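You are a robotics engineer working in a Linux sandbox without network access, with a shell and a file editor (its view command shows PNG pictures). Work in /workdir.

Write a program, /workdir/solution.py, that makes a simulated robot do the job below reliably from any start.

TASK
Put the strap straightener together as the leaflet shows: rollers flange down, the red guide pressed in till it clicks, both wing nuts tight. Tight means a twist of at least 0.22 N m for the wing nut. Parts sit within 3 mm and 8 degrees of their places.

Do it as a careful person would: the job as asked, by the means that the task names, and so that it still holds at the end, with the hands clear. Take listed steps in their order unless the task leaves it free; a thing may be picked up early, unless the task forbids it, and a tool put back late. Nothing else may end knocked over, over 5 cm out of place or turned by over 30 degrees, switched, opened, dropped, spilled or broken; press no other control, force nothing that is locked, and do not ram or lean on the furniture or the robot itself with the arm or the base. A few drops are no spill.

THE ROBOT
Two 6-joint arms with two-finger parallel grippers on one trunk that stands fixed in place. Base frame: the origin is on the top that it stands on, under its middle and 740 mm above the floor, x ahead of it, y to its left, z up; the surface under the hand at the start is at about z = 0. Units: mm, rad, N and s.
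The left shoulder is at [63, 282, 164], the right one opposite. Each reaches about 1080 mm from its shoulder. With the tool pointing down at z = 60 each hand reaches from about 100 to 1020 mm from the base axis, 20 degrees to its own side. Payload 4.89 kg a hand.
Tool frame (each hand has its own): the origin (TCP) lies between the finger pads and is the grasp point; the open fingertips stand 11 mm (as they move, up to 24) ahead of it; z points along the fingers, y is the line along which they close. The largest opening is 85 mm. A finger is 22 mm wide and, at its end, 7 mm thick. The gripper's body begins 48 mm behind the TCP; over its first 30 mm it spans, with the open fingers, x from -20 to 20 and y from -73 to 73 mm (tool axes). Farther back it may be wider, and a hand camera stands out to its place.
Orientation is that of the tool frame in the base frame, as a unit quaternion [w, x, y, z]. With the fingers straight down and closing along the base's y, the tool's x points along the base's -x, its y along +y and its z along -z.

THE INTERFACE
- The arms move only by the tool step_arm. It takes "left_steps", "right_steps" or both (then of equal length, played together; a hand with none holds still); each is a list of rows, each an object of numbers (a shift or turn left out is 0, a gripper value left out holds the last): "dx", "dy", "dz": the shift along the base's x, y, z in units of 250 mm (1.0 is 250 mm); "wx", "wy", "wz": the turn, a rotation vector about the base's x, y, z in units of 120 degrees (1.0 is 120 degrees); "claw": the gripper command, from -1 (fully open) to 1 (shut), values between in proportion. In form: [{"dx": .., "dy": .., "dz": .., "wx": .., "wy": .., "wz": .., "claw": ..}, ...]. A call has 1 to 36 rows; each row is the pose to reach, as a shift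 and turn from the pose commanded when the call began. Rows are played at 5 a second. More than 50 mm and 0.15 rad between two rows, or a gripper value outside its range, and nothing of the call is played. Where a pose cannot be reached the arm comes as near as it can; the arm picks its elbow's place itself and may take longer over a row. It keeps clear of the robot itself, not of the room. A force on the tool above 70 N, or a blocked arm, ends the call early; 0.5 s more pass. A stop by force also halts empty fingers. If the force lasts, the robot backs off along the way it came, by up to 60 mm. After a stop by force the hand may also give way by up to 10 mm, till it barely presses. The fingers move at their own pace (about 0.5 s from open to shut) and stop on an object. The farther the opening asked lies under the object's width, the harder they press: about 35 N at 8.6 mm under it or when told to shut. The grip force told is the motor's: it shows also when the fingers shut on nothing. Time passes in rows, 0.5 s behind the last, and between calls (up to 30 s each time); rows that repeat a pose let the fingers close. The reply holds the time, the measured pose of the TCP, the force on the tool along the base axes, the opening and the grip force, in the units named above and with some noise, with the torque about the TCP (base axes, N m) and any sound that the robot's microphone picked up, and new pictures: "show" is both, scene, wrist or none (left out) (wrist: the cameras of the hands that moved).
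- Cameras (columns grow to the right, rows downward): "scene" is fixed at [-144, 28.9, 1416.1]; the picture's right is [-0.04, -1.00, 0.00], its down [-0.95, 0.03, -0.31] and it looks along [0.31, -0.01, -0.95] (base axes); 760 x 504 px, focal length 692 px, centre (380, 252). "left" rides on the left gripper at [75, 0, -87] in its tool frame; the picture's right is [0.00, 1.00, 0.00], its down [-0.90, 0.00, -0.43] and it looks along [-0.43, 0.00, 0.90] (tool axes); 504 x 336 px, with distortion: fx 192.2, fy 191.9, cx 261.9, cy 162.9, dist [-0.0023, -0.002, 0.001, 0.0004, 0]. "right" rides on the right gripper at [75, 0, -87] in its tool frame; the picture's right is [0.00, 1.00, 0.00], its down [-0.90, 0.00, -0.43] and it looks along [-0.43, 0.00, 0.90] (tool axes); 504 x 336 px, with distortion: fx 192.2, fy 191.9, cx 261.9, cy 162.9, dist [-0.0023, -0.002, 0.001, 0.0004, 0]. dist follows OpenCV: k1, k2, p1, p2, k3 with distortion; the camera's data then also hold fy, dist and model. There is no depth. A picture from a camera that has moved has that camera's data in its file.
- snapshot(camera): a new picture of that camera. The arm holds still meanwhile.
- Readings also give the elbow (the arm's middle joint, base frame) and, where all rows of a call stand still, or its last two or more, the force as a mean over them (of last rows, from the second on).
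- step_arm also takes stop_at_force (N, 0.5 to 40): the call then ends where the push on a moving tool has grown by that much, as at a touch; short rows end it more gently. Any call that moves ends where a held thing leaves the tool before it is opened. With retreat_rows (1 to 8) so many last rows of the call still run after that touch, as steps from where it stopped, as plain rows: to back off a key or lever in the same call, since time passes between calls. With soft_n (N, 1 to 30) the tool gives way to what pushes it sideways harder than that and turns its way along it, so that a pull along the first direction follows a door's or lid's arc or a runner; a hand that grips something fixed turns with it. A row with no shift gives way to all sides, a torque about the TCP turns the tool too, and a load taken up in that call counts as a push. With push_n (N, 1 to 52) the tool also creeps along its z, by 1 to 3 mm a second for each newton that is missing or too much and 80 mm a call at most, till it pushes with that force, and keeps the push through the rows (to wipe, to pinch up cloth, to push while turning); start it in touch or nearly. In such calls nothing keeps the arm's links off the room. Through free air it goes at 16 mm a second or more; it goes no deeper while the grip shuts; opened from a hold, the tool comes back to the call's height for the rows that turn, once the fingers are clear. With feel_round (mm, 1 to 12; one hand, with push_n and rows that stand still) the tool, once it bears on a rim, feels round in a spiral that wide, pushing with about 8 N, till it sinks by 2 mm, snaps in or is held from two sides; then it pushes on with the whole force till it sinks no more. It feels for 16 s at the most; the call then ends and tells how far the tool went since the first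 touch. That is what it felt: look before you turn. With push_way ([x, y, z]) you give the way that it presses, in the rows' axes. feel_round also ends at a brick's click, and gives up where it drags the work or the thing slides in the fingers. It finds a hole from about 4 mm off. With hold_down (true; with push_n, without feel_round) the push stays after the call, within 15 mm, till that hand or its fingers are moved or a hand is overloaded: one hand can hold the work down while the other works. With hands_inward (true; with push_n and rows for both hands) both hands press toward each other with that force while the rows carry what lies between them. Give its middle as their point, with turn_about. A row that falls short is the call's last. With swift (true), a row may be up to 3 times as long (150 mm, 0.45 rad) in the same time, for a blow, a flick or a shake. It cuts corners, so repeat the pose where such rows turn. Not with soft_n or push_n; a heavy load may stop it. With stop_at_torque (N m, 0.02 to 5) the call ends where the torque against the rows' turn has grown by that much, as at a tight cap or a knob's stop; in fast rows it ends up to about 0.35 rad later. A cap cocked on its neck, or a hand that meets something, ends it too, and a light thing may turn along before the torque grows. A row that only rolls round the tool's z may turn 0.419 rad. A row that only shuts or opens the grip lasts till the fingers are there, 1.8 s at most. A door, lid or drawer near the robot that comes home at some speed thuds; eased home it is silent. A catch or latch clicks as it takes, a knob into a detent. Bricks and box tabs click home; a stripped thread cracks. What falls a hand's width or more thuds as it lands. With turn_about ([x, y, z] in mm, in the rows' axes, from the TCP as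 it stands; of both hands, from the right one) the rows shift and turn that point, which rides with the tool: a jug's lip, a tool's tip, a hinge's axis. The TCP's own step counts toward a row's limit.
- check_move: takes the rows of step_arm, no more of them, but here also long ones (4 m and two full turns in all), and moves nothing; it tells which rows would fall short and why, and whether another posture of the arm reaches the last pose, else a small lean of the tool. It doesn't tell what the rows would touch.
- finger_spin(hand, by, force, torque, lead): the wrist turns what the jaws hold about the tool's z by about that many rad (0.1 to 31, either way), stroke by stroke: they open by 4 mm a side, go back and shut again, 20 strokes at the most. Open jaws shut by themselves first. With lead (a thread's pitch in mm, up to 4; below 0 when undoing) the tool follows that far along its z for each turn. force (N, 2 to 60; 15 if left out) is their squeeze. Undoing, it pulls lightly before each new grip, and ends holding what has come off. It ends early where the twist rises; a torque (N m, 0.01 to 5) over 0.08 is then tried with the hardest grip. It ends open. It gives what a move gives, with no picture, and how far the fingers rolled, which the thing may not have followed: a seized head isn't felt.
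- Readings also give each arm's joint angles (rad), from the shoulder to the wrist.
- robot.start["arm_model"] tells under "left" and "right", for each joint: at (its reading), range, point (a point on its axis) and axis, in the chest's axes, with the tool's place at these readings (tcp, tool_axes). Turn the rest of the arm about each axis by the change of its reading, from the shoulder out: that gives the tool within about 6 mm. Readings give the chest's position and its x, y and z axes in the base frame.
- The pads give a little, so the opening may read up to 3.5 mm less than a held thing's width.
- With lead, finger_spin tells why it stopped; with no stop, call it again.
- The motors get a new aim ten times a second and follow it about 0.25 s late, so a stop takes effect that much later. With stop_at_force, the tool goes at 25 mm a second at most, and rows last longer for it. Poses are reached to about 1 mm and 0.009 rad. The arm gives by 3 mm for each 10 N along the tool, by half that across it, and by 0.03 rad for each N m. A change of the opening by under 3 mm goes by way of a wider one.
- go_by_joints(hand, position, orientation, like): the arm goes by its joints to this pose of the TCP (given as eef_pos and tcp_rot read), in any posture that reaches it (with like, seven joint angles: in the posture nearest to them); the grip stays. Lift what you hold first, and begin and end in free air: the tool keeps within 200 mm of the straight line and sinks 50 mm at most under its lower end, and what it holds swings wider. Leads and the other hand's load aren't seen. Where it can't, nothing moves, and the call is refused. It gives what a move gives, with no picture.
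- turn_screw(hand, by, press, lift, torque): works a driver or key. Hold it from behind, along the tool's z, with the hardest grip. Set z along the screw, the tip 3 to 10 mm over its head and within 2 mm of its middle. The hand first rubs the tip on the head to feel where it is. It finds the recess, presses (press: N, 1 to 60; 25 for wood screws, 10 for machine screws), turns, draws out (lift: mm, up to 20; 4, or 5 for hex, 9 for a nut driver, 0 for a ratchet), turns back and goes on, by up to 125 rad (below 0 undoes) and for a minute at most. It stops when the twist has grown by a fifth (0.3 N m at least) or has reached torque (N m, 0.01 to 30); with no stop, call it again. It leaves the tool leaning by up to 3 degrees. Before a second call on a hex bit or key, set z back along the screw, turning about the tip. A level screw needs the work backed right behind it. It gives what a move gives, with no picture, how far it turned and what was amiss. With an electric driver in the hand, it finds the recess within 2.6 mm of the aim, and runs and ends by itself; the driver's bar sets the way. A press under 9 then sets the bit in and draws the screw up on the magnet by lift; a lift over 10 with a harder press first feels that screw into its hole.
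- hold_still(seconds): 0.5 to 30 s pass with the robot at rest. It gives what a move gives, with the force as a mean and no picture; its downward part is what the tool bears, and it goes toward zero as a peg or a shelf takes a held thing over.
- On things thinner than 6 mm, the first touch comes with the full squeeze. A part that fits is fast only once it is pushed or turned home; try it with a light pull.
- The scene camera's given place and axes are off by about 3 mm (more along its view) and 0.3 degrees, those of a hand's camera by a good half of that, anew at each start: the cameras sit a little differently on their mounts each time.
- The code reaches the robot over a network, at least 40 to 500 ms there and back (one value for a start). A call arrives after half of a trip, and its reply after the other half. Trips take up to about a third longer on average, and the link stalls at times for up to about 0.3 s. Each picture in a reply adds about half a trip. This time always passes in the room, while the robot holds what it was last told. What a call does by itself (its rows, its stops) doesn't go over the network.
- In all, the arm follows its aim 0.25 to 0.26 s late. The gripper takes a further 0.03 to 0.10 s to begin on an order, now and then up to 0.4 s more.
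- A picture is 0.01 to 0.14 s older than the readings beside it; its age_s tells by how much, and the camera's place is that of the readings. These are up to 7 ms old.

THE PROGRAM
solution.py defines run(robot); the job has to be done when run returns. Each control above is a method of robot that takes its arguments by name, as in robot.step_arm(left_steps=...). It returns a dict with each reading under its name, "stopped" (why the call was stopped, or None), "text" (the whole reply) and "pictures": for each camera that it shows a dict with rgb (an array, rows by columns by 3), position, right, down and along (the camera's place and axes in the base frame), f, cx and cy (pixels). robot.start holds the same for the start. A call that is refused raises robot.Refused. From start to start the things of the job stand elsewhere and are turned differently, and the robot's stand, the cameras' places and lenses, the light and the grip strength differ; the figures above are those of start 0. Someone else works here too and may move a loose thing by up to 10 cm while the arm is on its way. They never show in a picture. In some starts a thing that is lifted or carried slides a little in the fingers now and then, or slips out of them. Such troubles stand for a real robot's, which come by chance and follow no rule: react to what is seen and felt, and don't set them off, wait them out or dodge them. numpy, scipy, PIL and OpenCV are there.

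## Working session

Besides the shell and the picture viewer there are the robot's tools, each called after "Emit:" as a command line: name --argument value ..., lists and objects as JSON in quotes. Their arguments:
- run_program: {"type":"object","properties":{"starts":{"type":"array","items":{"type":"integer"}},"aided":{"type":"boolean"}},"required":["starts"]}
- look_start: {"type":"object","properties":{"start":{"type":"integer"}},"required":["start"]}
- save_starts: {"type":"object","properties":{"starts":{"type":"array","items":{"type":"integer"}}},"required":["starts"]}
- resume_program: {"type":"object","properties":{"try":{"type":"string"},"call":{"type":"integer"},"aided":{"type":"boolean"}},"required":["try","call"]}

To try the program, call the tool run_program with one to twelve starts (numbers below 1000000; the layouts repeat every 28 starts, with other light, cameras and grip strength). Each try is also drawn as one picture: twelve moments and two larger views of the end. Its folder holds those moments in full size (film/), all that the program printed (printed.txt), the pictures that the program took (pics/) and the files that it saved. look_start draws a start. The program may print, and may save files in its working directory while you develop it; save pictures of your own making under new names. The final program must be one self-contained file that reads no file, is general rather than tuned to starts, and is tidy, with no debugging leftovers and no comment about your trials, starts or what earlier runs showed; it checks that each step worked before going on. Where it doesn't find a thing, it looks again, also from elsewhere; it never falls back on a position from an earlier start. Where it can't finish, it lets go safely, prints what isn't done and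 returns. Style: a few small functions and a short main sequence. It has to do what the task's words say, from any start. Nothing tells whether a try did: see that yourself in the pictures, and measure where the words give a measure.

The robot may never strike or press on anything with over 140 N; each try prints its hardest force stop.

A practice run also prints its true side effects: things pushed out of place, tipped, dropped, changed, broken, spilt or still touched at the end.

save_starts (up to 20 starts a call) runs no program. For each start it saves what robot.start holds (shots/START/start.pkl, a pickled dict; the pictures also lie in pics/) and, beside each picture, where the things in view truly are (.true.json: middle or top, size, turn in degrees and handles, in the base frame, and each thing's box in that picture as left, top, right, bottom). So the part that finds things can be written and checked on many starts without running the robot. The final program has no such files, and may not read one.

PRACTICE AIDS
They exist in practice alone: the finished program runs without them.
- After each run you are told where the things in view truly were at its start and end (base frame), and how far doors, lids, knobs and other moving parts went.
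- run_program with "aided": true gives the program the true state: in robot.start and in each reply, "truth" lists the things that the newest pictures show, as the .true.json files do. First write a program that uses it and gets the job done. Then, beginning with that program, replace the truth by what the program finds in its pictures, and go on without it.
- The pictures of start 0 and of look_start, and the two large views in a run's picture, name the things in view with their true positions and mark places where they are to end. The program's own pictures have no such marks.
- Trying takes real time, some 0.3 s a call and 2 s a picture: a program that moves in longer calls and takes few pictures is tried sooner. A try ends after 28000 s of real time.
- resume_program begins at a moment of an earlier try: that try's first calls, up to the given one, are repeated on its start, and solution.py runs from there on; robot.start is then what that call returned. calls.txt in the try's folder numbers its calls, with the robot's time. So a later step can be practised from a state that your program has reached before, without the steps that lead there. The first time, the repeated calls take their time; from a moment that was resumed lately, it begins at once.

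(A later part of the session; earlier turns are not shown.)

```bash
cd /workdir && ls && wc -l src/* && cat mk && cat src/a_head.py src/b_arm.py
```

```text
ba0.py
collect.py
ds.py
ev
final.py
geo.py
groups_a.pkl
groups_b.pkl
lg
lib0.py
mk
mont.py
mounts.pkl
off.py
pics
runs
shots
sm
solution.py
src
src_025
src_026
start0
sub.py
t1.py
t10.py
t11.py
t12.py
t13.py
t14.py
t15.py
t16.py
t17.py
t18.py
t19.py
t2.py
t20.py
t21.py
t22.py
t23.py
t24.py
t25.py
t26.py
t27.py
t28.py
t3.py
t30.py
t31.py
t32.py
t33.py
t34.py
t35.py
t4.py
t5.py
t6.py
t7.py
t8.py
t9.py
tr.py
v
  193 src/a_head.py
  169 src/b_arm.py
  121 src/c_aid.py
  244 src/c_bench.py
  212 src/c_see.py
  325 src/d_job.py
   18 src/t_drop.py
   22 src/t_nut.py
   23 src/t_park.py
   13 src/t_x.py
   49 src/z_dev.py
 1389 total
#!/bin/sh
cd /workdir; cat src/a_head.py src/b_arm.py src/c_see.py src/c_bench.py src/d_job.py > final.py; cp final.py solution.py; for f in "$@"; do cat src/$f.py >> solution.py; done; (cd /tmp; python3 -c "import sys;sys.path.insert(0,'/workdir');import solution"); date
"""Assembles the strap straightener.

A pose is [x, y, z, yaw, tilt] in the robot's base frame: a turn about the vertical, then one about the
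line along which the fingers close.  Lengths are in mm.
"""
from contextlib import contextmanager
from copy import copy
from dataclasses import dataclass, replace
from functools import lru_cache
from itertools import chain, product

import cv2
import numpy as np
from scipy.optimize import minimize
from scipy.spatial.transform import Rotation

QUARTER = np.pi / 2
DECK = 18                       # height of the base and of the axles' holder
LEDGES = DECK, 39, 46, 53       # heights of the base, and of the rollers, the cover and the axles on it


class Trouble(Exception):
    """A step did not work."""


# ---------------------------------------------------------------- the kit

def disc(radius, bottom, top, x=0, y=0):
    return x, y, 0, 0, radius, bottom, top


def block(length, width, bottom, top, x=0, y=0):
    return x, y, length / 2, width / 2, 0, bottom, top


@dataclass(eq=False)
class Kind:
    """A part, described about its middle."""
    name: str
    colour: str
    solids: list            # discs and blocks
    rests: list = ()        # height, tilt and spin in which it can lie; the first is upright
    grips: dict = None      # spin -> width between the fingers
    bite: float = 0         # height of the fingertips on the part
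    turns: int = 24         # number of yaws in which it is alike
    holes: list = ()
    faces: list = None      # the upward faces of a polished part


@dataclass(eq=False)
class Thing:
    kind: Kind
    pose: np.ndarray
    spin: float = 0         # turn about its own z
    floor: float = 0        # height of what it lies on
    score: float = 0

    @property
    def upright(self):
        return abs(self.pose[4]) < 0.6

    @property
    def lying(self):
        return abs(np.sin(self.pose[4])) > 0.56

    @property
    def faces(self):
        """Polished sides mirror their surroundings.  Only brass that mirrors the table keeps its colour."""
        return self.kind.faces if self.upright and (self.floor or self.kind.colour != 'brass') else None

    @property
    def outline(self):
        return to_world(self.pose, corners(tuple(self.kind.solids)).reshape(-1, 3), self.spin)


@dataclass(eq=False)
class Seat:
    kind: Kind
    at: tuple               # the part's middle, from the middle hole of the base
    depth: float            # how far the part sinks on its way in
    least: float = 0.3      # the match that a part shows when it is home
    ends_step: bool = False
    visited: bool = False   # a part has been brought here
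    filled: bool = False

    def on(self, base):
        """The part as it sits here."""
        return Thing(self.kind, np.r_[to_world(base.pose, self.at), base.pose[3:]], floor=DECK)


PINS = [(-56, 0), (-28, 27), (0, 0), (28, 27), (56, 0)]
STUDS = [(-88, 32.5), (88, 32.5)]
BASE = Kind('base', 'blue', [block(255, 80, 0, 18, -12.5, 13.5)], [(0, 0, 0)], turns=1,
            holes=[disc(4.2, 18, 18, *p) for p in PINS] + [block(8.7, 15.5, 18, 18, -124, 13.5)])
POSTS = Kind('studs', 'grey', [disc(4, 18, 60, *p) for p in STUDS])
FEET = Kind('robot', 'grey', [disc(55, 0, 900), disc(85, 0, 240, 60, 420), disc(85, 0, 240, 60, -420)])
AXLE = Kind('axle', 'grey', [disc(4, -23, 23)], [(10, 0, 0), (4, QUARTER, 0), (23, 0, 0)], {0: 8}, 2,
            faces=[disc(3.8, 22, 23)])
ORANGE, WHITE = (Kind(name, colour, [disc(16, -10.5, 10.5), disc(17.8, -10.5, -8)],
                      [(10.5, 0, 0), (16.7, QUARTER + 0.1, 0), (10.5, np.pi, 0)], {0: 32}, -2.5,
                      holes=[disc(4.3, z, z) for z in (10.5, -10.5)])
                 for name, colour in (('orange roller', 'orange'), ('white roller', 'grey')))
SPACER = Kind('spacer', 'brass', [disc(8, -11, 11)], [(11, 0, 0), (8, QUARTER, 0)], {0: 16}, -3,
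              holes=[disc(4.3, z, z) for z in (11, -11)], faces=[disc(8, 11, 11)])
GUIDE = Kind('guide', 'red', [block(14, 22, -7, 5), block(7.5, 14, -16.5, -7), *(block(14, 10, 5, 16, 0, y) for y in (6, -6))],
             [(16.5, 0, 0), (7, QUARTER, 0), (11, QUARTER, QUARTER)], {0: 22, QUARTER: 14}, -1.5, 2,
             holes=[block(13, 2, 16, 16)])
COVER = Kind('cover', 'grey', [block(204, 55, -3, 3)], [(17, 0, 0), (3, 0, 0)], {0: 55, np.pi: 55}, -9, 1,
             holes=[disc(4.5, 3, 3, u, v - 16) for u, v in PINS + STUDS])
NUT = Kind('wing nut', 'grey', [disc(7.5, -10, 0), block(3.5, 12, -6, 10, 0, 13), block(3.5, 12, -6, 10, 0, -13)],
           [(10, 0, 0), (7.5, QUARTER, 0)], {0: 38, QUARTER: 15}, -8, 2, holes=[disc(4, 0, 0)],
           faces=[disc(7.5, 0, 0), block(3.5, 7, 10, 10, 0, 15.5), block(3.5, 7, 10, 10, 0, -15.5)])
PARTS = [NUT, COVER, GUIDE, SPACER, ORANGE, WHITE, AXLE]    # from the top down


def leaflet():
    """The seats in the order of the leaflet."""
    steps = ([Seat(AXLE, (u, v, 30), 11) for u, v in PINS],
             [Seat(ORANGE if v else WHITE, (u, v, 28.5), 35) for u, v in PINS],
             [Seat(SPACER, (u, v, 29), 42, 0.1) for u, v in STUDS] + [Seat(GUIDE, (-124, 13.5, 25), 9.5)],
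             [Seat(COVER, (0, 16, 43), 20)],
             [Seat(NUT, (u, v, 64), 6) for u, v in STUDS])
    return [replace(seat, ends_step=seat is step[-1]) for step in steps for seat in step]


# ---------------------------------------------------------------- geometry

def wrap(angle):
    return (angle + np.pi) % (2 * np.pi) - np.pi


def axes(pose, spin=0):
    """The axes of a part or a hand as columns; a hand's z points back along its fingers."""
    c, s, ct, st = np.cos(pose[3]), np.sin(pose[3]), np.cos(pose[4]), np.sin(pose[4])
    result = np.array([[c * ct, -s, -c * st], [s * ct, c, -s * st], [st, 0, ct]])
    return result @ axes([0, 0, 0, spin, 0]) if spin else result


def to_world(pose, points, spin=0):
    return pose[:3] + np.asarray(points) @ axes(pose, spin).T


def to_local(pose, points, spin=0):
    return (points - pose[:3]) @ axes(pose, spin)


def raised(pose, height):
    return pose + [0, 0, height, 0, 0]


def backed(pose, distance):
    """The hand's pose, drawn back along its fingers."""
    return np.r_[to_world(pose, [0, 0, distance]), pose[3:]]


@lru_cache(None)
def corners(solids):
    """Points round the lower and upper edge of each solid."""
    angle = (np.arange(20) + 0.5) * np.pi / 10
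    way = np.c_[np.cos(angle), np.sin(angle)]
    return np.array([[(*point, z) for point in [x, y] + np.sign(way) * [dx, dy] + radius * way for z in ends]
                     for x, y, dx, dy, radius, *ends in solids])


def gap(thing, points):
    """The distance from each point to the thing."""
    p = to_local(thing.pose, points, thing.spin)[..., None, :]
    s = np.array(thing.kind.solids)
    sideways = np.linalg.norm(np.maximum(abs(p[..., :2] - s[:, :2]) - s[:, 2:4], 0), axis=-1) - s[:, 4]
    return np.maximum(sideways, np.maximum(s[:, 5] - p[..., 2], p[..., 2] - s[:, 6])).min(-1)


def finger_reach(opening):
    return np.interp(opening, [20, 30, 45, 60, 85], [24.3, 23.7, 21.9, 19, 10.9])


def hand_points(opening):
    """Points on the fingers, the gripper's body, its camera and the wrist, in the hand's axes."""
    inside = [(up, back) for up in range(0, 45, 11) for back in (0, 7.5)]
    half = [(x, opening / 2 + back, up - finger_reach(opening)) for x in (-11, -4, 4, 11)
            for up, back in (*inside, (31, 16), (40, 25), (48, 33), (60, 42))]
    half += product((-21, 21), np.linspace(6, 66 + opening / 8, 6), (48, 78))
    half += [(x, y, z) for y in (8, 23) for x, z in ((-98, 76), (-75, 86), (-108, 100), (-90, 125))]
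    half += [(r * np.cos(a), r * np.sin(a), z) for a in np.linspace(0.3, 2.84, 5)
             for r, z in ((48, 100), (52, 150), (62, 220))]
    return np.vstack([half, np.array(half) * [1, -1, 1]])


def with_margin(hand):
    """The hand's points, moved outward and up or down by a margin that grows behind the fingers."""
    share = np.clip(hand[:, 2:] / 48, 0, 1)
    outward = hand * [1, 1, 0] / np.linalg.norm(hand[:, :2], axis=1, keepdims=True)
    return np.array([hand + share * (30 * outward + [0, 0, up]) for up in (-25, 0, 25)])

# ---------------------------------------------------------------- the arms

TRAVEL, CARRY = 200, 125    # height of the tool when empty and when it holds a part


class Arm:
    def __init__(self, robot, name):
        self.robot, self.name = robot, name
        self.side = 1 if name == 'left' else -1
        self.foot = np.array(robot.start['arm_model'][name]['point'][0][:2])
        self.mount = np.zeros(3)    # correction of the camera's place, in the hand's axes
        self.calibrated = self.parked = False
        self.read(robot.start)

    def read(self, reply):
        w, x, y, z = reply[self.name + '_tcp_rot']
        joints = reply[self.name + '_joint angles']
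        self.axes = Rotation.from_quat([x, y, z, w]).as_matrix() * [-1, 1, -1]
        self.bearing = -self.side * joints[0]
        wound = self.side * (joints[6] - joints[0])
        yaw = wound + wrap(np.arctan2(-self.axes[0, 1], self.axes[1, 1]) - wound)
        self.pose = np.r_[reply[self.name + '_eef_pos'], yaw, np.arctan2(self.axes[2, 0], self.axes[2, 2])]
        self.opening = reply[self.name + '_width']
        return reply

    def step(self, rows, **options):
        return self.read(self.robot.step_arm(**{self.name + '_steps': rows}, **options))

    def rows(self, poses):
        turns = Rotation.from_matrix([axes(p) @ self.axes.T for p in poses]).as_rotvec()
        for before, turn in zip(turns, turns[1:]):
            if np.linalg.norm(turn - before) > np.pi:   # the turn goes on beyond half a circle
                turn *= 1 - 2 * np.pi / np.linalg.norm(turn)
        rows = np.hstack([(np.array(poses)[:, :3] - self.pose[:3]) / 250, turns / np.radians(120)])
        return [dict(zip(('dx', 'dy', 'dz', 'wx', 'wy', 'wz'), row)) for row in rows.tolist()]

    def path(self, waypoints, stride=40):
        poses = [self.pose]
        for end in waypoints:
            change = end - poses[-1]
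            count = int(max(np.linalg.norm(change[:3]) / stride, np.linalg.norm(change[3:]) / 0.125)) + 1
            poses += list(np.linspace(poses[-1], end, count + 1)[1:])
        return poses[1:]

    def can(self, waypoints):
        poses = self.path(waypoints)
        rows = self.rows(poses[::-1][::len(poses) // 30 + 2][::-1])
        try:
            return 'every row is in reach' in self.robot.check_move(**{self.name + '_steps': rows})['text']
        except self.robot.Refused:
            return False

    def go(self, *waypoints, stride=40, exact=False, slack=0, **options):
        """Moves through the waypoints and eases into the last one.  Tells if it was stopped within slack of that."""
        *poses, last = [self.pose] + self.path(waypoints, stride)
        back = poses[-1] - last
        size = np.linalg.norm(back[:3]) + 1e-6
        tail = ((.5, 12), (.3, 3), (.2, .8), (.15, .45), (.1, .3), (.05, .15), (0, 0)) if exact else ((.3, 10), (0, 0))
        poses = poses[1:] + [last + back * min(share, left / size) for share, left in tail]
        for first in range(0, len(poses), 36):
            batch = poses[first:first + 36]
            reply = self.step(self.rows(batch), **options)
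            if reply['stopped'] and np.linalg.norm(self.pose[:3] - last[:3]) < slack:
                return True
            if reply['stopped'] or np.linalg.norm(self.pose[:3] - batch[-1][:3]) > 12:
                raise Trouble(reply['stopped'] or 'the arm fell short')
        return False

    def settle(self, pose, within):
        """Goes to a pose nearby and corrects the last millimetres."""
        for _ in range(4):
            self.go(pose, stride=20, exact=True)
            error = pose - self.pose
            if np.linalg.norm(error[:2]) < within and abs(error[2]) < 2.5 and np.linalg.norm(error[3:]) < within / 100:
                return

    def above(self, height):
        """The pose at this height: straight up or, where the arm is in its own way, back along the fingers."""
        lift = max(0, height - self.pose[2])
        up = raised(self.pose, lift)
        return up if lift < 5 or abs(self.pose[4]) < 0.3 or self.can([up]) else backed(self.pose, lift / np.cos(self.pose[4]))

    def rise(self, height):
        """Goes up, slowly at first."""
        self.go(raised(self.pose, 7), raised(self.pose, 16), self.above(max(self.pose[2] + 28, height)), stride=30)

    def grip(self, opening):
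        """Sets the fingers and gives the opening that they end at."""
        self.step([{'claw': float(np.clip(1 - opening / 42.5, -1, 1))}])
        return self.opening

    def roll(self, yaw, opening, pace, sink=0, **options):
        """Sets the fingers, then rolls the upright hand to this yaw.  Tells if a rising torque stopped it."""
        angles = np.linspace(0, yaw - self.pose[3], int(abs(yaw - self.pose[3]) / pace) + 2)
        rows = [dict(zip(('wx', 'wy', 'wz'), (self.axes[:, 2] * angle / np.radians(120)).tolist()), dz=-sink / 250)
                for angle in angles]
        stopped = self.step([{'claw': 1 - opening / 42.5}] * 2 + rows, **options)['stopped']
        if stopped and 'torque grew' not in stopped:
            raise Trouble(stopped)
        return bool(stopped)

    def twist(self):
        """The torque with which the hand is screwing something down."""
        return np.median([self.robot.hold_still(seconds=0.5)[self.name + '_torque'][2] for _ in range(3)])

    def press(self, force, radius):
        """Presses down, feeling round for a hole.  Gives what was felt and heard."""
        reply = self.step([{'dx': 0}] * 4, push_n=force, feel_round=radius, push_way=[0, 0, -1])
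        if 'left the tool' in reply['text']:
            raise Trouble(reply['stopped'])
        return reply['text']

    def wrist(self, pose):
        """The distance from the arm's foot to the wrist, and the arm's bearing, at this pose."""
        x, y = to_world(pose, [0, 0, 242])[:2] - self.foot
        radius = np.hypot(x, y)
        return radius, np.arctan2(y, x) + self.side * np.arcsin(min(1, 134 / radius))

    def unwound(self, pose):
        """The same pose with the yaw that the last joint can take."""
        bearing = self.wrist(pose)[1]
        return np.r_[pose[:3], bearing + wrap(pose[3] - bearing), pose[4]]

    def strain(self, pose):
        """How awkward the pose is for this arm."""
        radius, bearing = self.wrist(pose)
        height = pose[2] + 242 * np.cos(pose[4]) - max(0, np.linalg.norm(pose[:2] - self.foot) - radius) / 2
        return ((max(0, 310 - radius) / 25) ** 2 + (max(0, radius - 780) / 30) ** 2
                + (max(0, 190 - height) / 10) ** 2 + 30 * pose[4] ** 2
                + 40 * max(0, abs(wrap(pose[3] - bearing)) - 2.3) ** 2 + 0.2 * abs(wrap(pose[3] - bearing)))

    def ring(self, bearing, radius, height):
        """The pose of the arm stretched out by this radius at this bearing."""
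        c, s = np.cos(bearing), np.sin(bearing)
        return np.r_[self.foot + radius * np.array([c, s]) + 134 * self.side * np.array([s, -c]), height, bearing, 0]

    def route(self, poses, height):
        """Waypoints up, over and on through the poses, or None if they are out of reach."""
        turn = self.unwound(poses[-1]) - poses[-1]
        poses = [pose + turn for pose in poses]
        up, over = self.above(height), raised(poses[0], max(0, height - poses[0][2]))
        if np.linalg.norm(over - up) < 40 and np.linalg.norm(over[3:] - up[3:]) < 0.3:
            return poses if self.can(poses) else None
        bend = self.ring((self.bearing + self.wrist(over)[1]) / 2, 330, max(up[2], over[2]))
        bend[3:] = (up[3:] + over[3:]) / 2
        return next((way for way in ([up, over, *poses], [up, bend, over, *poses]) if self.can(way)), None)

    def travel(self, poses, height=TRAVEL):
        way = self.route(poses, height)
        if way is None:
            raise Trouble('out of reach')
        self.go(*way)

    def swing(self, bearing):
        return [self.ring(b, 200, 715) for b in np.linspace(self.bearing, bearing, 7)]

    def park(self):
        """Stands the arm upright and turns its shoulder away from the work."""
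        if not self.parked:
            self.travel([self.ring(-0.3 * self.side, 330, 400)])
            self.go(*self.swing(-2.1 * self.side))
            self.parked = True

    def unpark(self):
        if self.parked:
            self.go(*self.swing(-0.3 * self.side), self.ring(-0.3 * self.side, 330, 400))
            self.parked = False
```

```bash
cd /workdir && cat src/c_see.py
```

```text
# ---------------------------------------------------------------- seeing

TINTS = {   # log(red / green) and log(blue / green), with the picture balanced on the table
    'table': [(-0.2, -0.24)], 'grey': [(0.02, -0.11)], 'blue': [(-0.24, 0.18)], 'wood': [(0.2, -0.4), (0.03, -0.34)],
    'orange': [(0.52, -0.5), (0.6, -0.9)], 'red': [(0.9, -0.15)], 'brass': [(0.15, -0.72), (0.05, -1.2), (0.3, -1.1)]}


def colour_maps(rgb):
    """For each colour, how much each pixel is of it, from 0 to 1."""
    rgb = rgb.astype(np.float32) + 4
    tint = np.log(rgb[..., ::2] / rgb[..., 1:2])
    off = np.linalg.norm(tint - TINTS['table'][0], axis=-1)
    table = off <= max(0.13, np.percentile(off, 1))
    tint += TINTS['table'][0] - np.median(tint[table], axis=0)
    light = rgb.max(-1) / np.median(rgb[..., 1][table])
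    lit = np.clip(5 * (light - 0.3), 0, 1)
    away = {name: np.min([np.linalg.norm(tint - np.float32(t), axis=-1) for t in tints], axis=0)
            for name, tints in TINTS.items()}
    around = cv2.morphologyEx(light, cv2.MORPH_CLOSE, np.ones((21, 21)))
    maps = {'hole': np.clip(2.8 * (0.92 - light / around), 0, 1)}
    for name, own in away.items():
        other = np.min([d for n, d in away.items() if n != name], axis=0)
        maps[name] = np.clip(0.5 + (other - own) / (other + own), 0, 1) * (lit if name == 'grey' else 1)
    # Against the table, a blurred edge lies where a part's redness has dropped to a half.
    redness = np.maximum(rgb[..., 1] * (np.exp(tint[..., 0] - TINTS['table'][0][0]) - 1), 0)
    share = redness / (cv2.dilate(redness, np.ones((5, 5))) + 1)
    rim = cv2.dilate(np.uint8(maps['table'] > 0.7), np.ones((5, 5))) > 0
    for name in ('grey', 'orange', 'red', 'brass'):
        maps[name] = np.where(rim, share * cv2.dilate(maps[name], np.ones((3, 3))), maps[name])
    return maps


class View:
    """A picture from a hand's camera."""

    def __init__(self, picture, arm):
        self.arm, self.hand_axes, self.place = arm, arm.axes, np.array(picture['position'])
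        self.axes = np.array([picture[k] for k in ('right', 'down', 'along')]).T
        self.lens = np.array([[picture['f'], 0, picture['cx']], [0, picture.get('fy', picture['f']), picture['cy']], [0, 0, 1]])
        rgb = cv2.undistort(picture['rgb'], self.lens, np.array(picture.get('dist', [0.0] * 5)))
        self.maps = colour_maps(rgb)
        self.valid = cv2.erode(np.float32(rgb.any(-1)), np.ones((3, 3)), borderValue=0)
        tips = [(x, y * (arm.opening / 2 - 1), -finger_reach(arm.opening) - 2) for x, y in ((-12, 0), (11, -1), (11, 1))]
        (_, row), *sides = self.project(arm.pose[:3] + np.array(tips) @ arm.axes.T).round().astype(int)
        left, right = sorted(side[0] for side in sides)
        self.valid[row:, :left] = self.valid[row:, right:] = self.valid[row + 80:] = 0
        self.plain = {colour: cv2.erode(cv2.medianBlur(np.uint8(self.maps[colour] > 0.7), 3), np.ones((3, 3)), borderValue=0)
                      for colour in ('table', 'wood')}
        bare = self.maps['table'] > 0.66
        self.grounds = bare, ~bare & (self.maps['table'] + np.maximum(self.maps['wood'], self.maps['blue']) > 0.66)

    @property
    def position(self):
        return self.place + self.hand_axes @ self.arm.mount

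    def project(self, points):
        p = (points - self.position) @ (self.axes @ self.lens.T)
        return p[..., :2] / np.maximum(p[..., 2:], 5)

    def on_level(self, pixel, height):
        """Where the ray through the pixel comes to this height."""
        ray = self.axes @ np.linalg.solve(self.lens, [*pixel, 1])
        return self.position + ray * (height - self.position[2]) / min(ray[2], -1e-3)

    def behind(self, points, colour):
        """Which of the points show plainly in this colour."""
        pixels = np.clip(self.project(points).round(), 0, np.array(self.valid.shape[::-1]) - 1).astype(int)
        return self.plain[colour][pixels[..., 1], pixels[..., 0]] > 0

    def draw(self, thing, solids, holes=()):
        """A window round the thing and the share of each pixel in it that the solids cover."""
        shapes = self.project(to_world(thing.pose, corners((*solids, *holes)), thing.spin))
        low, high = (np.clip(p, 0, self.valid.shape[::-1]).astype(int)
                     for p in (shapes.min((0, 1)) - 6, shapes.max((0, 1)) + 7))
        size = np.maximum(high - low, 0)
        if size.min() < 1:
            return np.s_[:1, :1], np.zeros((1, 1), np.float32)
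        fine = np.zeros(size[::-1] * 4, np.uint8)
        for i, shape in enumerate((shapes - low) * 4 + 1.5):
            cv2.fillConvexPoly(fine, cv2.convexHull(np.int32(np.clip(shape, -2e4, 2e4) * 8)), 255 * (i < len(solids)), shift=3)
        cover = cv2.resize(fine, tuple(size), interpolation=cv2.INTER_AREA) / np.float32(255)
        return np.s_[low[1]:high[1], low[0]:high[0]], cover

    def without(self, things):
        """The same view with these things blanked out."""
        view = copy(self)
        view.valid = self.valid.copy()
        for thing in things:
            window, cover = self.draw(thing, thing.kind.solids)
            view.valid[window] *= cv2.dilate(cover, np.ones((3, 3))) == 0
        return view

    def surround(self, thing):
        """The shares of the band round the thing's outline that are table, and wood or base."""
        window, cover = self.draw(thing, thing.kind.solids)
        inner, outer = (cv2.dilate(cover, np.ones((n, n))) > 0 for n in (5, 13))
        band = (outer & ~inner) * self.valid[window]
        size = max(band.sum(), min(0.8 * (outer & ~inner).sum(), 500), 80)
        return np.array([(band * ground[window]).sum() for ground in self.grounds]) / size

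    def contrast(self, thing):
        """The contrast found along the thing's outline and holes, and the contrast that there should be."""
        kind = thing.kind
        eye = to_local(thing.pose, self.position, thing.spin)
        holes = [hole for hole in kind.holes if np.copysign(1, hole[6]) * eye[2] > 0.3 * np.linalg.norm(eye)]
        marks = [(kind.colour, thing.faces, holes) if thing.faces else (kind.colour, kind.solids, ())]
        sums = np.zeros(2)
        for colour, solids, holes in marks + [('hole', holes, ())] * bool(holes):
            window, cover = self.draw(thing, solids, holes)
            valid = self.valid[window]
            weight = (cover * cv2.blur(valid, (9, 9)) - cv2.blur(cover * valid, (9, 9))) * valid
            sums += (weight * (self.maps[colour][window] - 0.5)).sum(), (weight * (cover - 0.5)).sum()
        return sums


def match(thing, views, doubt=2):
    """How well the thing shows in the views, 1 at best.  Doubt counts against small or hidden things."""
    found, due = sum((view.contrast(thing) for view in views), np.zeros(2))
    return found / (due + doubt)


def climb(score, start, steps, precision=0.03):
    """Looks for the highest score near the start, along the entries that have a step.  Gives the place and the score."""
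    ways = np.diag(steps)[np.nonzero(steps)]
    simplex = np.vstack([np.zeros(len(ways)), np.eye(len(ways))]) - 0.2
    best = minimize(lambda x: -score(start + x @ ways), simplex[0], method='Nelder-Mead',
                    options=dict(initial_simplex=simplex, xatol=precision, fatol=1))
    return start + best.x @ ways, -best.fun


def fit(thing, views, precision=0.03, pull=0, lift=False):
    """The thing, shifted and turned to where it matches the views best.  Pull holds it near where it is."""
    reach = np.abs(corners(tuple(thing.kind.solids))).max()
    steps = np.array([3, 3, 4 * lift, 3 / reach if thing.lying or thing.kind.turns <= 2 else 0, 0])

    def score(pose):
        change = (pose - thing.pose)[:4] * [1, 1, 1, reach]
        return match(replace(thing, pose=pose), views) - pull * np.linalg.norm(change) - 0.006 * abs(change[2])
    pose, best = climb(score, thing.pose, steps, precision)
    return replace(thing, pose=pose, score=best)


def patches(colour, view):
    """The middle and the area in the picture, and the direction on the table, of each patch of this colour."""
    mask = cv2.morphologyEx(np.uint8(view.maps[colour] * view.valid > 0.55), cv2.MORPH_CLOSE, np.ones((2, 2)))
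    _, labels, stats, middles = cv2.connectedComponentsWithStats(mask)
    for index in np.flatnonzero(stats[1:, 4] >= 5) + 1:
        along = np.linalg.eigh(np.cov(np.nonzero(labels == index)[::-1]))[1][:, 1]
        x, y, _ = view.on_level(middles[index] + along, 0) - view.on_level(middles[index], 0)
        yield middles[index], stats[index, 4], np.arctan2(y, x)


def guesses(kind, view, patch, floors=(0, DECK)):
    """The ways in which a part of this kind could lie where the patch is."""
    middle, area, direction = patch
    for floor, (height, tilt, spin) in product(floors, kind.rests):
        thing = Thing(kind, np.r_[0, 0, floor + height, direction, tilt], spin, floor)
        thing.pose[:2] = view.on_level(middle, floor + height + (thing.faces[0][6] if thing.faces else 0))[:2]
        if thing.pose[0] < -50 or np.linalg.norm(thing.pose[:2] - view.place[:2]) > 150 + 0.85 * view.place[2]:
            continue
        if thing.outline[:, 2].min() < -2 or not 0.3 < area / (view.draw(thing, thing.faces or kind.solids)[1].sum() + 1) < 2:
            continue
        if kind.turns == 1:     # a long part, which may be only half in the picture
            poses = [np.r_[to_world(thing.pose, [shift, 0, 0]), direction + turn, 0]
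                     for shift in range(-64, 65, 8) for turn in (0, np.pi)]
        else:
            poses = [thing.pose + [0, 0, 0, k * np.pi / 12, 0] for k in range(24 if thing.lying else 24 // kind.turns)]
        ways = sorted((replace(thing, pose=pose) for pose in poses), key=lambda way: -match(way, [view]))
        yield from ways[:2 + 2 * (kind.turns == 1)]


def stands_free(thing, view):
    table, stand = view.surround(thing)
    return table + stand > 0.83 and (stand if thing.floor else table) > 0.3


def in_hole(thing):
    return thing.outline[:, 2].min() < thing.floor - 7


def likelihood(thing):
    """Parts mostly stand upright on the table, and axles in their holder."""
    if thing.kind is AXLE and thing.upright:
        return 1 if in_hole(thing) else 0.75
    return (1 if thing.upright else 0.92) * (1 if abs(thing.pose[2] - thing.kind.rests[0][0]) < 8 else 0.93)


def candidates(kinds, view):
    """The best ways to explain each patch in the view."""
    for kind in kinds:
        for patch in patches(kind.colour, view):
            ways = [fit(way, [view], 0.2) for way in guesses(kind, view, patch) if view.surround(way).sum() > 0.5]
            ways = [way for way in ways if way.score > 0.3 and stands_free(way, view)]
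            yield from (way for way in ways if way.score > 0.8 * max(w.score for w in ways))


def showing(thing, views):
    return [view for view in views if view.surround(thing).sum() > 0.5]


def detect(kinds, views, known=()):
    """The things of these kinds that the views agree on."""
    ways = [*known, *(way for view in views for way in candidates(kinds, view))]
    ways = [fit(way, clear, 0.1) for way in ways if (clear := showing(way, views))]
    things = []
    for thing in sorted(ways, key=lambda way: -match(way, showing(way, views), 12) * likelihood(way)):
        if match(thing, showing(thing, views)) > 0.35 and all(gap(other, thing.pose[:3]) > 5 for other in things):
            things.append(thing)
            views = [view.without([thing]) for view in views]
    return things
```

```bash
cd /workdir && cat src/c_bench.py
```

```text
# ---------------------------------------------------------------- what is where

class Bench:
    """The arms, and all that their cameras have shown."""

    def __init__(self, robot):
        self.robot, self.seats = robot, leaflet()
        self.arms = Arm(robot, 'left'), Arm(robot, 'right')
        self.arm, self.base = self.arms[0], None
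        self.things, self.strays = [], []       # loose parts off the base and on it
        self.overviews, self.misses, self.handled = [], [], set()

    def use(self, arm):
        for other in self.arms:
            if other is not arm:
                other.park()
        arm.unpark()
        self.arm = arm

    def mounted(self, base=None):
        base = base or self.base
        return [Thing(POSTS, base.pose)] + [seat.on(base) for seat in self.seats if seat.filled]

    def middle(self):
        return to_world(self.base.pose, [*BASE.solids[0][:2], 0])

    def look(self):
        return View(self.robot.snapshot(camera=self.arm.name)['pictures'][self.arm.name], self.arm)

    def looks(self, poses):
        """The views from those poses that are in reach."""
        for pose in poses:
            way = self.arm.route([np.array(pose, float)], max(pose[2], 170))
            if way:
                self.arm.go(*way)
                yield self.look()

    def find_base(self):
        for arm in sorted(self.arms, key=lambda arm: arm.parked):
            self.use(arm)
            for view in self.looks([330, arm.side * y, 400, -arm.side * QUARTER, 0] for y in (100, 500, 300, -100, 700)):
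                self.overviews.append(view)
                for self.base in detect([BASE], [view]):
                    if self.calibrate() > 0.55:
                        return
        raise Trouble('the base is not to be seen')

    def round_base(self):
        """Poses from which the hand's camera sees the base from its four sides."""
        poses = [np.r_[self.middle()[:2], 130 if k % 2 else 170, self.base.pose[3] + k * QUARTER, 0] for k in range(4)]
        poses = [self.arm.unwound(np.r_[to_world(pose, [30, 0, 0]), pose[3:]]) for pose in poses]
        return sorted(poses, key=lambda pose: pose[3], reverse=bool(self.arm.pose[3] > self.arm.bearing))

    def calibrate(self):
        """Measures the base and the camera's place on the hand from several sides.  Gives how well they match."""
        arm, yaw, views = self.arm, self.base.pose[3], list(self.looks(self.round_base()))
        arm.calibrated = True
        if not views:
            return 0
        turned = Thing(BASE, np.r_[2 * self.middle() - self.base.pose[:3], yaw + np.pi, 0])
        self.base = max((fit(base, views) for base in (self.base, turned)),
                        key=lambda base: base.score + sum(match(thing, views) for thing in self.mounted(base)))
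        views = [view.without(self.mounted()) for view in views]

        def score(values):
            arm.mount[:] = values[5:]
            return match(Thing(BASE, values[:5]), views) - 2e-4 * values[5:] @ values[5:]
        values = np.r_[self.base.pose, arm.mount]
        for _ in range(2):
            values, best = climb(score, values, [2, 2, 0, 0.01, 0, *[2 * (len(views) > 1)] * 3])
        self.base.pose, arm.mount[:] = values[:5], values[5:] * (best > 0.55)
        return best

    def track_base(self, views, held=()):
        """Follows small shifts of the base.  Tells whether it is still there."""
        views = [view.without([*self.mounted(), *held]) for view in views]
        base = fit(self.base, views, pull=0.03)
        found, due = sum((view.contrast(base) for view in views), np.zeros(2))
        if base.score > 0.45 and due > 120:
            self.base = base
        return due < 120 or found > 0.3 * due

    def update(self, views, kinds=PARTS):
        """Brings the list of loose parts up to date."""
        views = [view.without(self.mounted() + self.strays + [t for t in self.things if t.kind not in kinds]) for view in views]
        found = [t for t in detect(kinds, views, [t for t in self.things if t.kind in kinds]) if self.beside_base(t.pose) > 0]

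        def outdated(thing):
            clear = [view for view in views if view.surround(thing).sum() > 0.83]
            return any(gap(new, thing.pose[:3]) < 5 for new in found) or (clear and match(thing, clear) < 0.25)
        self.things = found + [t for t in self.things if t.kind not in kinds or not outdated(t)]

    def keep(self, views):
        views = list(views)
        self.overviews += views
        del self.overviews[12:-16]
        self.update(views)

    def sweep(self, arm):
        """Looks along the table, on both sides of the base."""
        self.use(arm)
        ys = self.middle()[1] + arm.side * np.array([420, 250, 80, -90, -260])
        self.overviews += self.looks([[470, ys[1], 400, -arm.side * QUARTER, 0]])
        xs = np.maximum(290, arm.foot[0] + np.sqrt(np.maximum(0, 285 ** 2 - (ys - arm.foot[1]) ** 2)))
        self.keep(self.looks([x, y, 220, -arm.side * QUARTER, 0] for x, y in zip(xs, ys)))

    def comb(self, arm):
        """Looks from other sides and nearer to the robot, where the arm may have hidden something."""
        self.use(arm)
        ys = self.middle()[1] + np.arange(-400, 401, 200)
        places = [(x, y, 220) for x, column in ((120, ys), (300, ys[::-1])) for y in column]
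        self.keep(self.looks([*place, arm.wrist(np.r_[place, 0, 0])[1], 0] for place in places))

    def beside_base(self, point):
        """How far the point is outside the base, seen from above."""
        return gap(self.base, point[..., :3] * [1, 1, 0])

    def bare(self, views, kind, seat=None):
        """The views with what is mounted blanked out, but for this seat."""
        things = [other.on(self.base) for other in self.seats if other.filled and other is not seat]
        return [view.without(things + [Thing(POSTS, self.base.pose)] * (kind.colour == 'grey')) for view in views]

    def shows(self, seat, views):
        """Whether a part shows in the seat."""
        return fit(seat.on(self.base), self.bare(views, seat.kind, seat), 0.1, pull=0.05).score > seat.least

    def covered(self, seat):
        return any(other.filled and gap(Thing(other.kind, np.r_[other.at, 0, 0]), np.r_[seat.at[:2], other.at[2]]) <= 0
                   for other in self.seats[self.seats.index(seat) + 1:])

    def on_base(self, kind, seats, views):
        """The part of this kind that shows best on the base, and which of the empty seats it is in, if any."""
        views = self.bare(views, kind)
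        patched = [(view, patch) for view in views for patch in patches(kind.colour, view)
                   if self.beside_base(view.on_level(patch[0], 40)) < 25]
        ways = [way for view, patch in patched for way in guesses(kind, view, patch, LEDGES)
                if self.beside_base(way.pose) < 5 and not in_hole(way)]
        ways = sorted(ways, key=lambda way: -match(way, views, 12))[:6] + [seat.on(self.base) for seat in seats]
        best = max((fit(way, views, 0.1, 0.002, lift=True) for way in ways), key=lambda way: match(way, views, 12))
        return best, next((seat for seat in seats if not best.lying
                           and np.linalg.norm((seat.on(self.base).pose - best.pose)[:3] * [1, 1, 0.7]) < 3.5), None)

    def inspect(self, kind, views):
        """Checks the seats of this kind.  Gives a part that lies on the base instead, if there is one."""
        seats = [seat for seat in self.seats if seat.kind is kind and not self.covered(seat)]
        fastened = kind in (GUIDE, NUT)     # whether these are home can only be felt
        for seat in seats:
            seat.filled = seat.filled and (fastened or self.shows(seat, views))
        while empty := [seat for seat in seats if not seat.filled]:
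            part, seat = self.on_base(kind, empty, views)
            if not seat or fastened or part.score < seat.least:
                return part if part.score > 0.4 and not in_hole(part) and not (seat and kind is NUT) else None
            seat.filled = True

    def survey(self):
        """Takes stock: where the base is, which seats are filled, and what lies on the base or near it."""
        views = list(self.looks([self.arm.above(TRAVEL), *self.round_base()]))
        if not self.track_base(views):
            self.things = []
            self.find_base()
            raise Trouble('the base has moved')
        self.strays = []
        for kind in PARTS:
            if kind in self.handled and (stray := self.inspect(kind, views)):
                self.strays.append(stray)
                break
        self.keep(views)

    @contextmanager
    def trying(self, part, hand):
        """Remembers the grasp, unless it comes off."""
        self.misses.append(np.r_[part.pose[:3], hand[3:]])
        yield
        self.misses.pop()

    def forget(self, part):
        self.things, self.strays = ([thing for thing in things if thing is not part] for things in (self.things, self.strays))

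    def failures(self, thing):
        """The grasps at this thing that came to nothing."""
        return [miss for miss in self.misses if np.linalg.norm(miss[:2] - thing.pose[:2]) < 12]

    def doubt(self, thing):
        """Parts of the kit lie near the base, mostly upright, and show well."""
        return (np.linalg.norm(thing.pose[:3] - self.middle()) + 150 * len(self.failures(thing))
                + 1500 * (max(0, 0.66 - thing.score) + 1 - likelihood(thing)))

    def find(self, kind):
        """The least doubtful loose part of this kind.  The more doubt there is, the longer it searches."""
        searches = [(search, arm) for arm in sorted(self.arms, key=lambda arm: arm.parked) for search in (self.sweep, self.comb)]
        for limit in (560, 600, 700, 750, 1000):
            parts = [t for t in self.things if t.kind is kind and self.doubt(t) < limit]
            if parts:
                return min(parts, key=self.doubt)
            if searches:
                search, arm = searches.pop(0)
                search(arm)
        raise Trouble('the part is not to be seen')

    def refind(self, part):
        """The part as it shows from close by."""
        before = set(self.things)
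        self.update([self.look()], [part.kind])
        near = [t for t in self.things if t not in before and np.linalg.norm(t.pose[:2] - part.pose[:2]) < 14]
        if not near:
            self.forget(part)
            raise Trouble('the part is not where it was seen')
        return near[0]

    def seen(self, points, colour='table'):
        return np.any([view.behind(points, colour) for view in self.overviews], axis=0)

    def crowding(self, poses, opening, part, at_base):
        """For each pose, how near the hand comes to other things or to space that was not seen to be free."""
        hand, poses = hand_points(opening), np.array(poses)
        points = np.array([to_world(pose, hand) for pose in poses])
        others = [t for t in self.things + self.strays if t is not part] + [self.base, Thing(FEET, np.zeros(5))] + self.mounted()
        gaps = np.array([gap(thing, points) for thing in others]) - 6 * (hand[:, 2] >= 48)
        nearest = np.vstack([gaps.min(-1), (points[..., 2] + 4 - 0.12 * hand[:, 2]).min(-1)])
        cost = 0.6 * (np.maximum(0, 7 - nearest) ** 2).sum(0) + 100 * (nearest < -2.5).any(0)
        # The wrist must not lean out toward the tall things at the back of the table.
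        wrists = np.array([to_world(pose, [0, 0, 310])[0] for pose in poses])
        cost += (np.maximum(0, wrists - np.maximum(poses[:, 0], self.middle()[0] + 170)) / 10) ** 2
        if at_base:
            return cost
        wooden = (points[..., 2] < DECK + 2) & self.seen(points, 'wood') & ~self.seen(points)
        margins = np.array([to_world(pose, with_margin(hand)) for pose in poses]).swapaxes(0, 1)
        free = self.seen(margins) | (self.seen(margins * [1, 1, 0.6]) & self.seen(margins * [1, 1, 0.3]))
        known = (np.minimum(gaps.min(0), gap(part, points)) < 20) | (self.beside_base(points) < 90)
        unseen = (~free & ~known & (hand[:, 2] <= 100)).sum((0, 2))
        risk = 70 if part.score > 0.6 and likelihood(part) == 1 else 250    # only a sure part is worth reaching into the unknown
        return cost + 60 * np.tanh(wooden.sum(-1) / 6) + risk * np.tanh(70 / risk * (unseen / 230 + (unseen / 75) ** 2))

    def free_spots(self, part):
        """Places with bare table all round, the nearest to the base first."""
        size = 40 + np.abs(corners(tuple(part.kind.solids))).max()
        ring = corners((disc(size / 2, 0, 0), disc(size, 0, 0))).reshape(-1, 3)
        others = [t for t in self.things if t is not part] + [self.base]
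        spots = [np.r_[x, self.middle()[1] + y, 0] for x in range(200, 420, 30) for y in range(-420, 421, 30)]
        spots = [spot for spot in spots if min(gap(thing, spot) for thing in others) > size
                 and self.seen(spot + ring).mean() > 0.85]
        return sorted(spots, key=lambda spot: np.linalg.norm(spot - self.middle()) + 2 * abs(spot[0] - 310))
```

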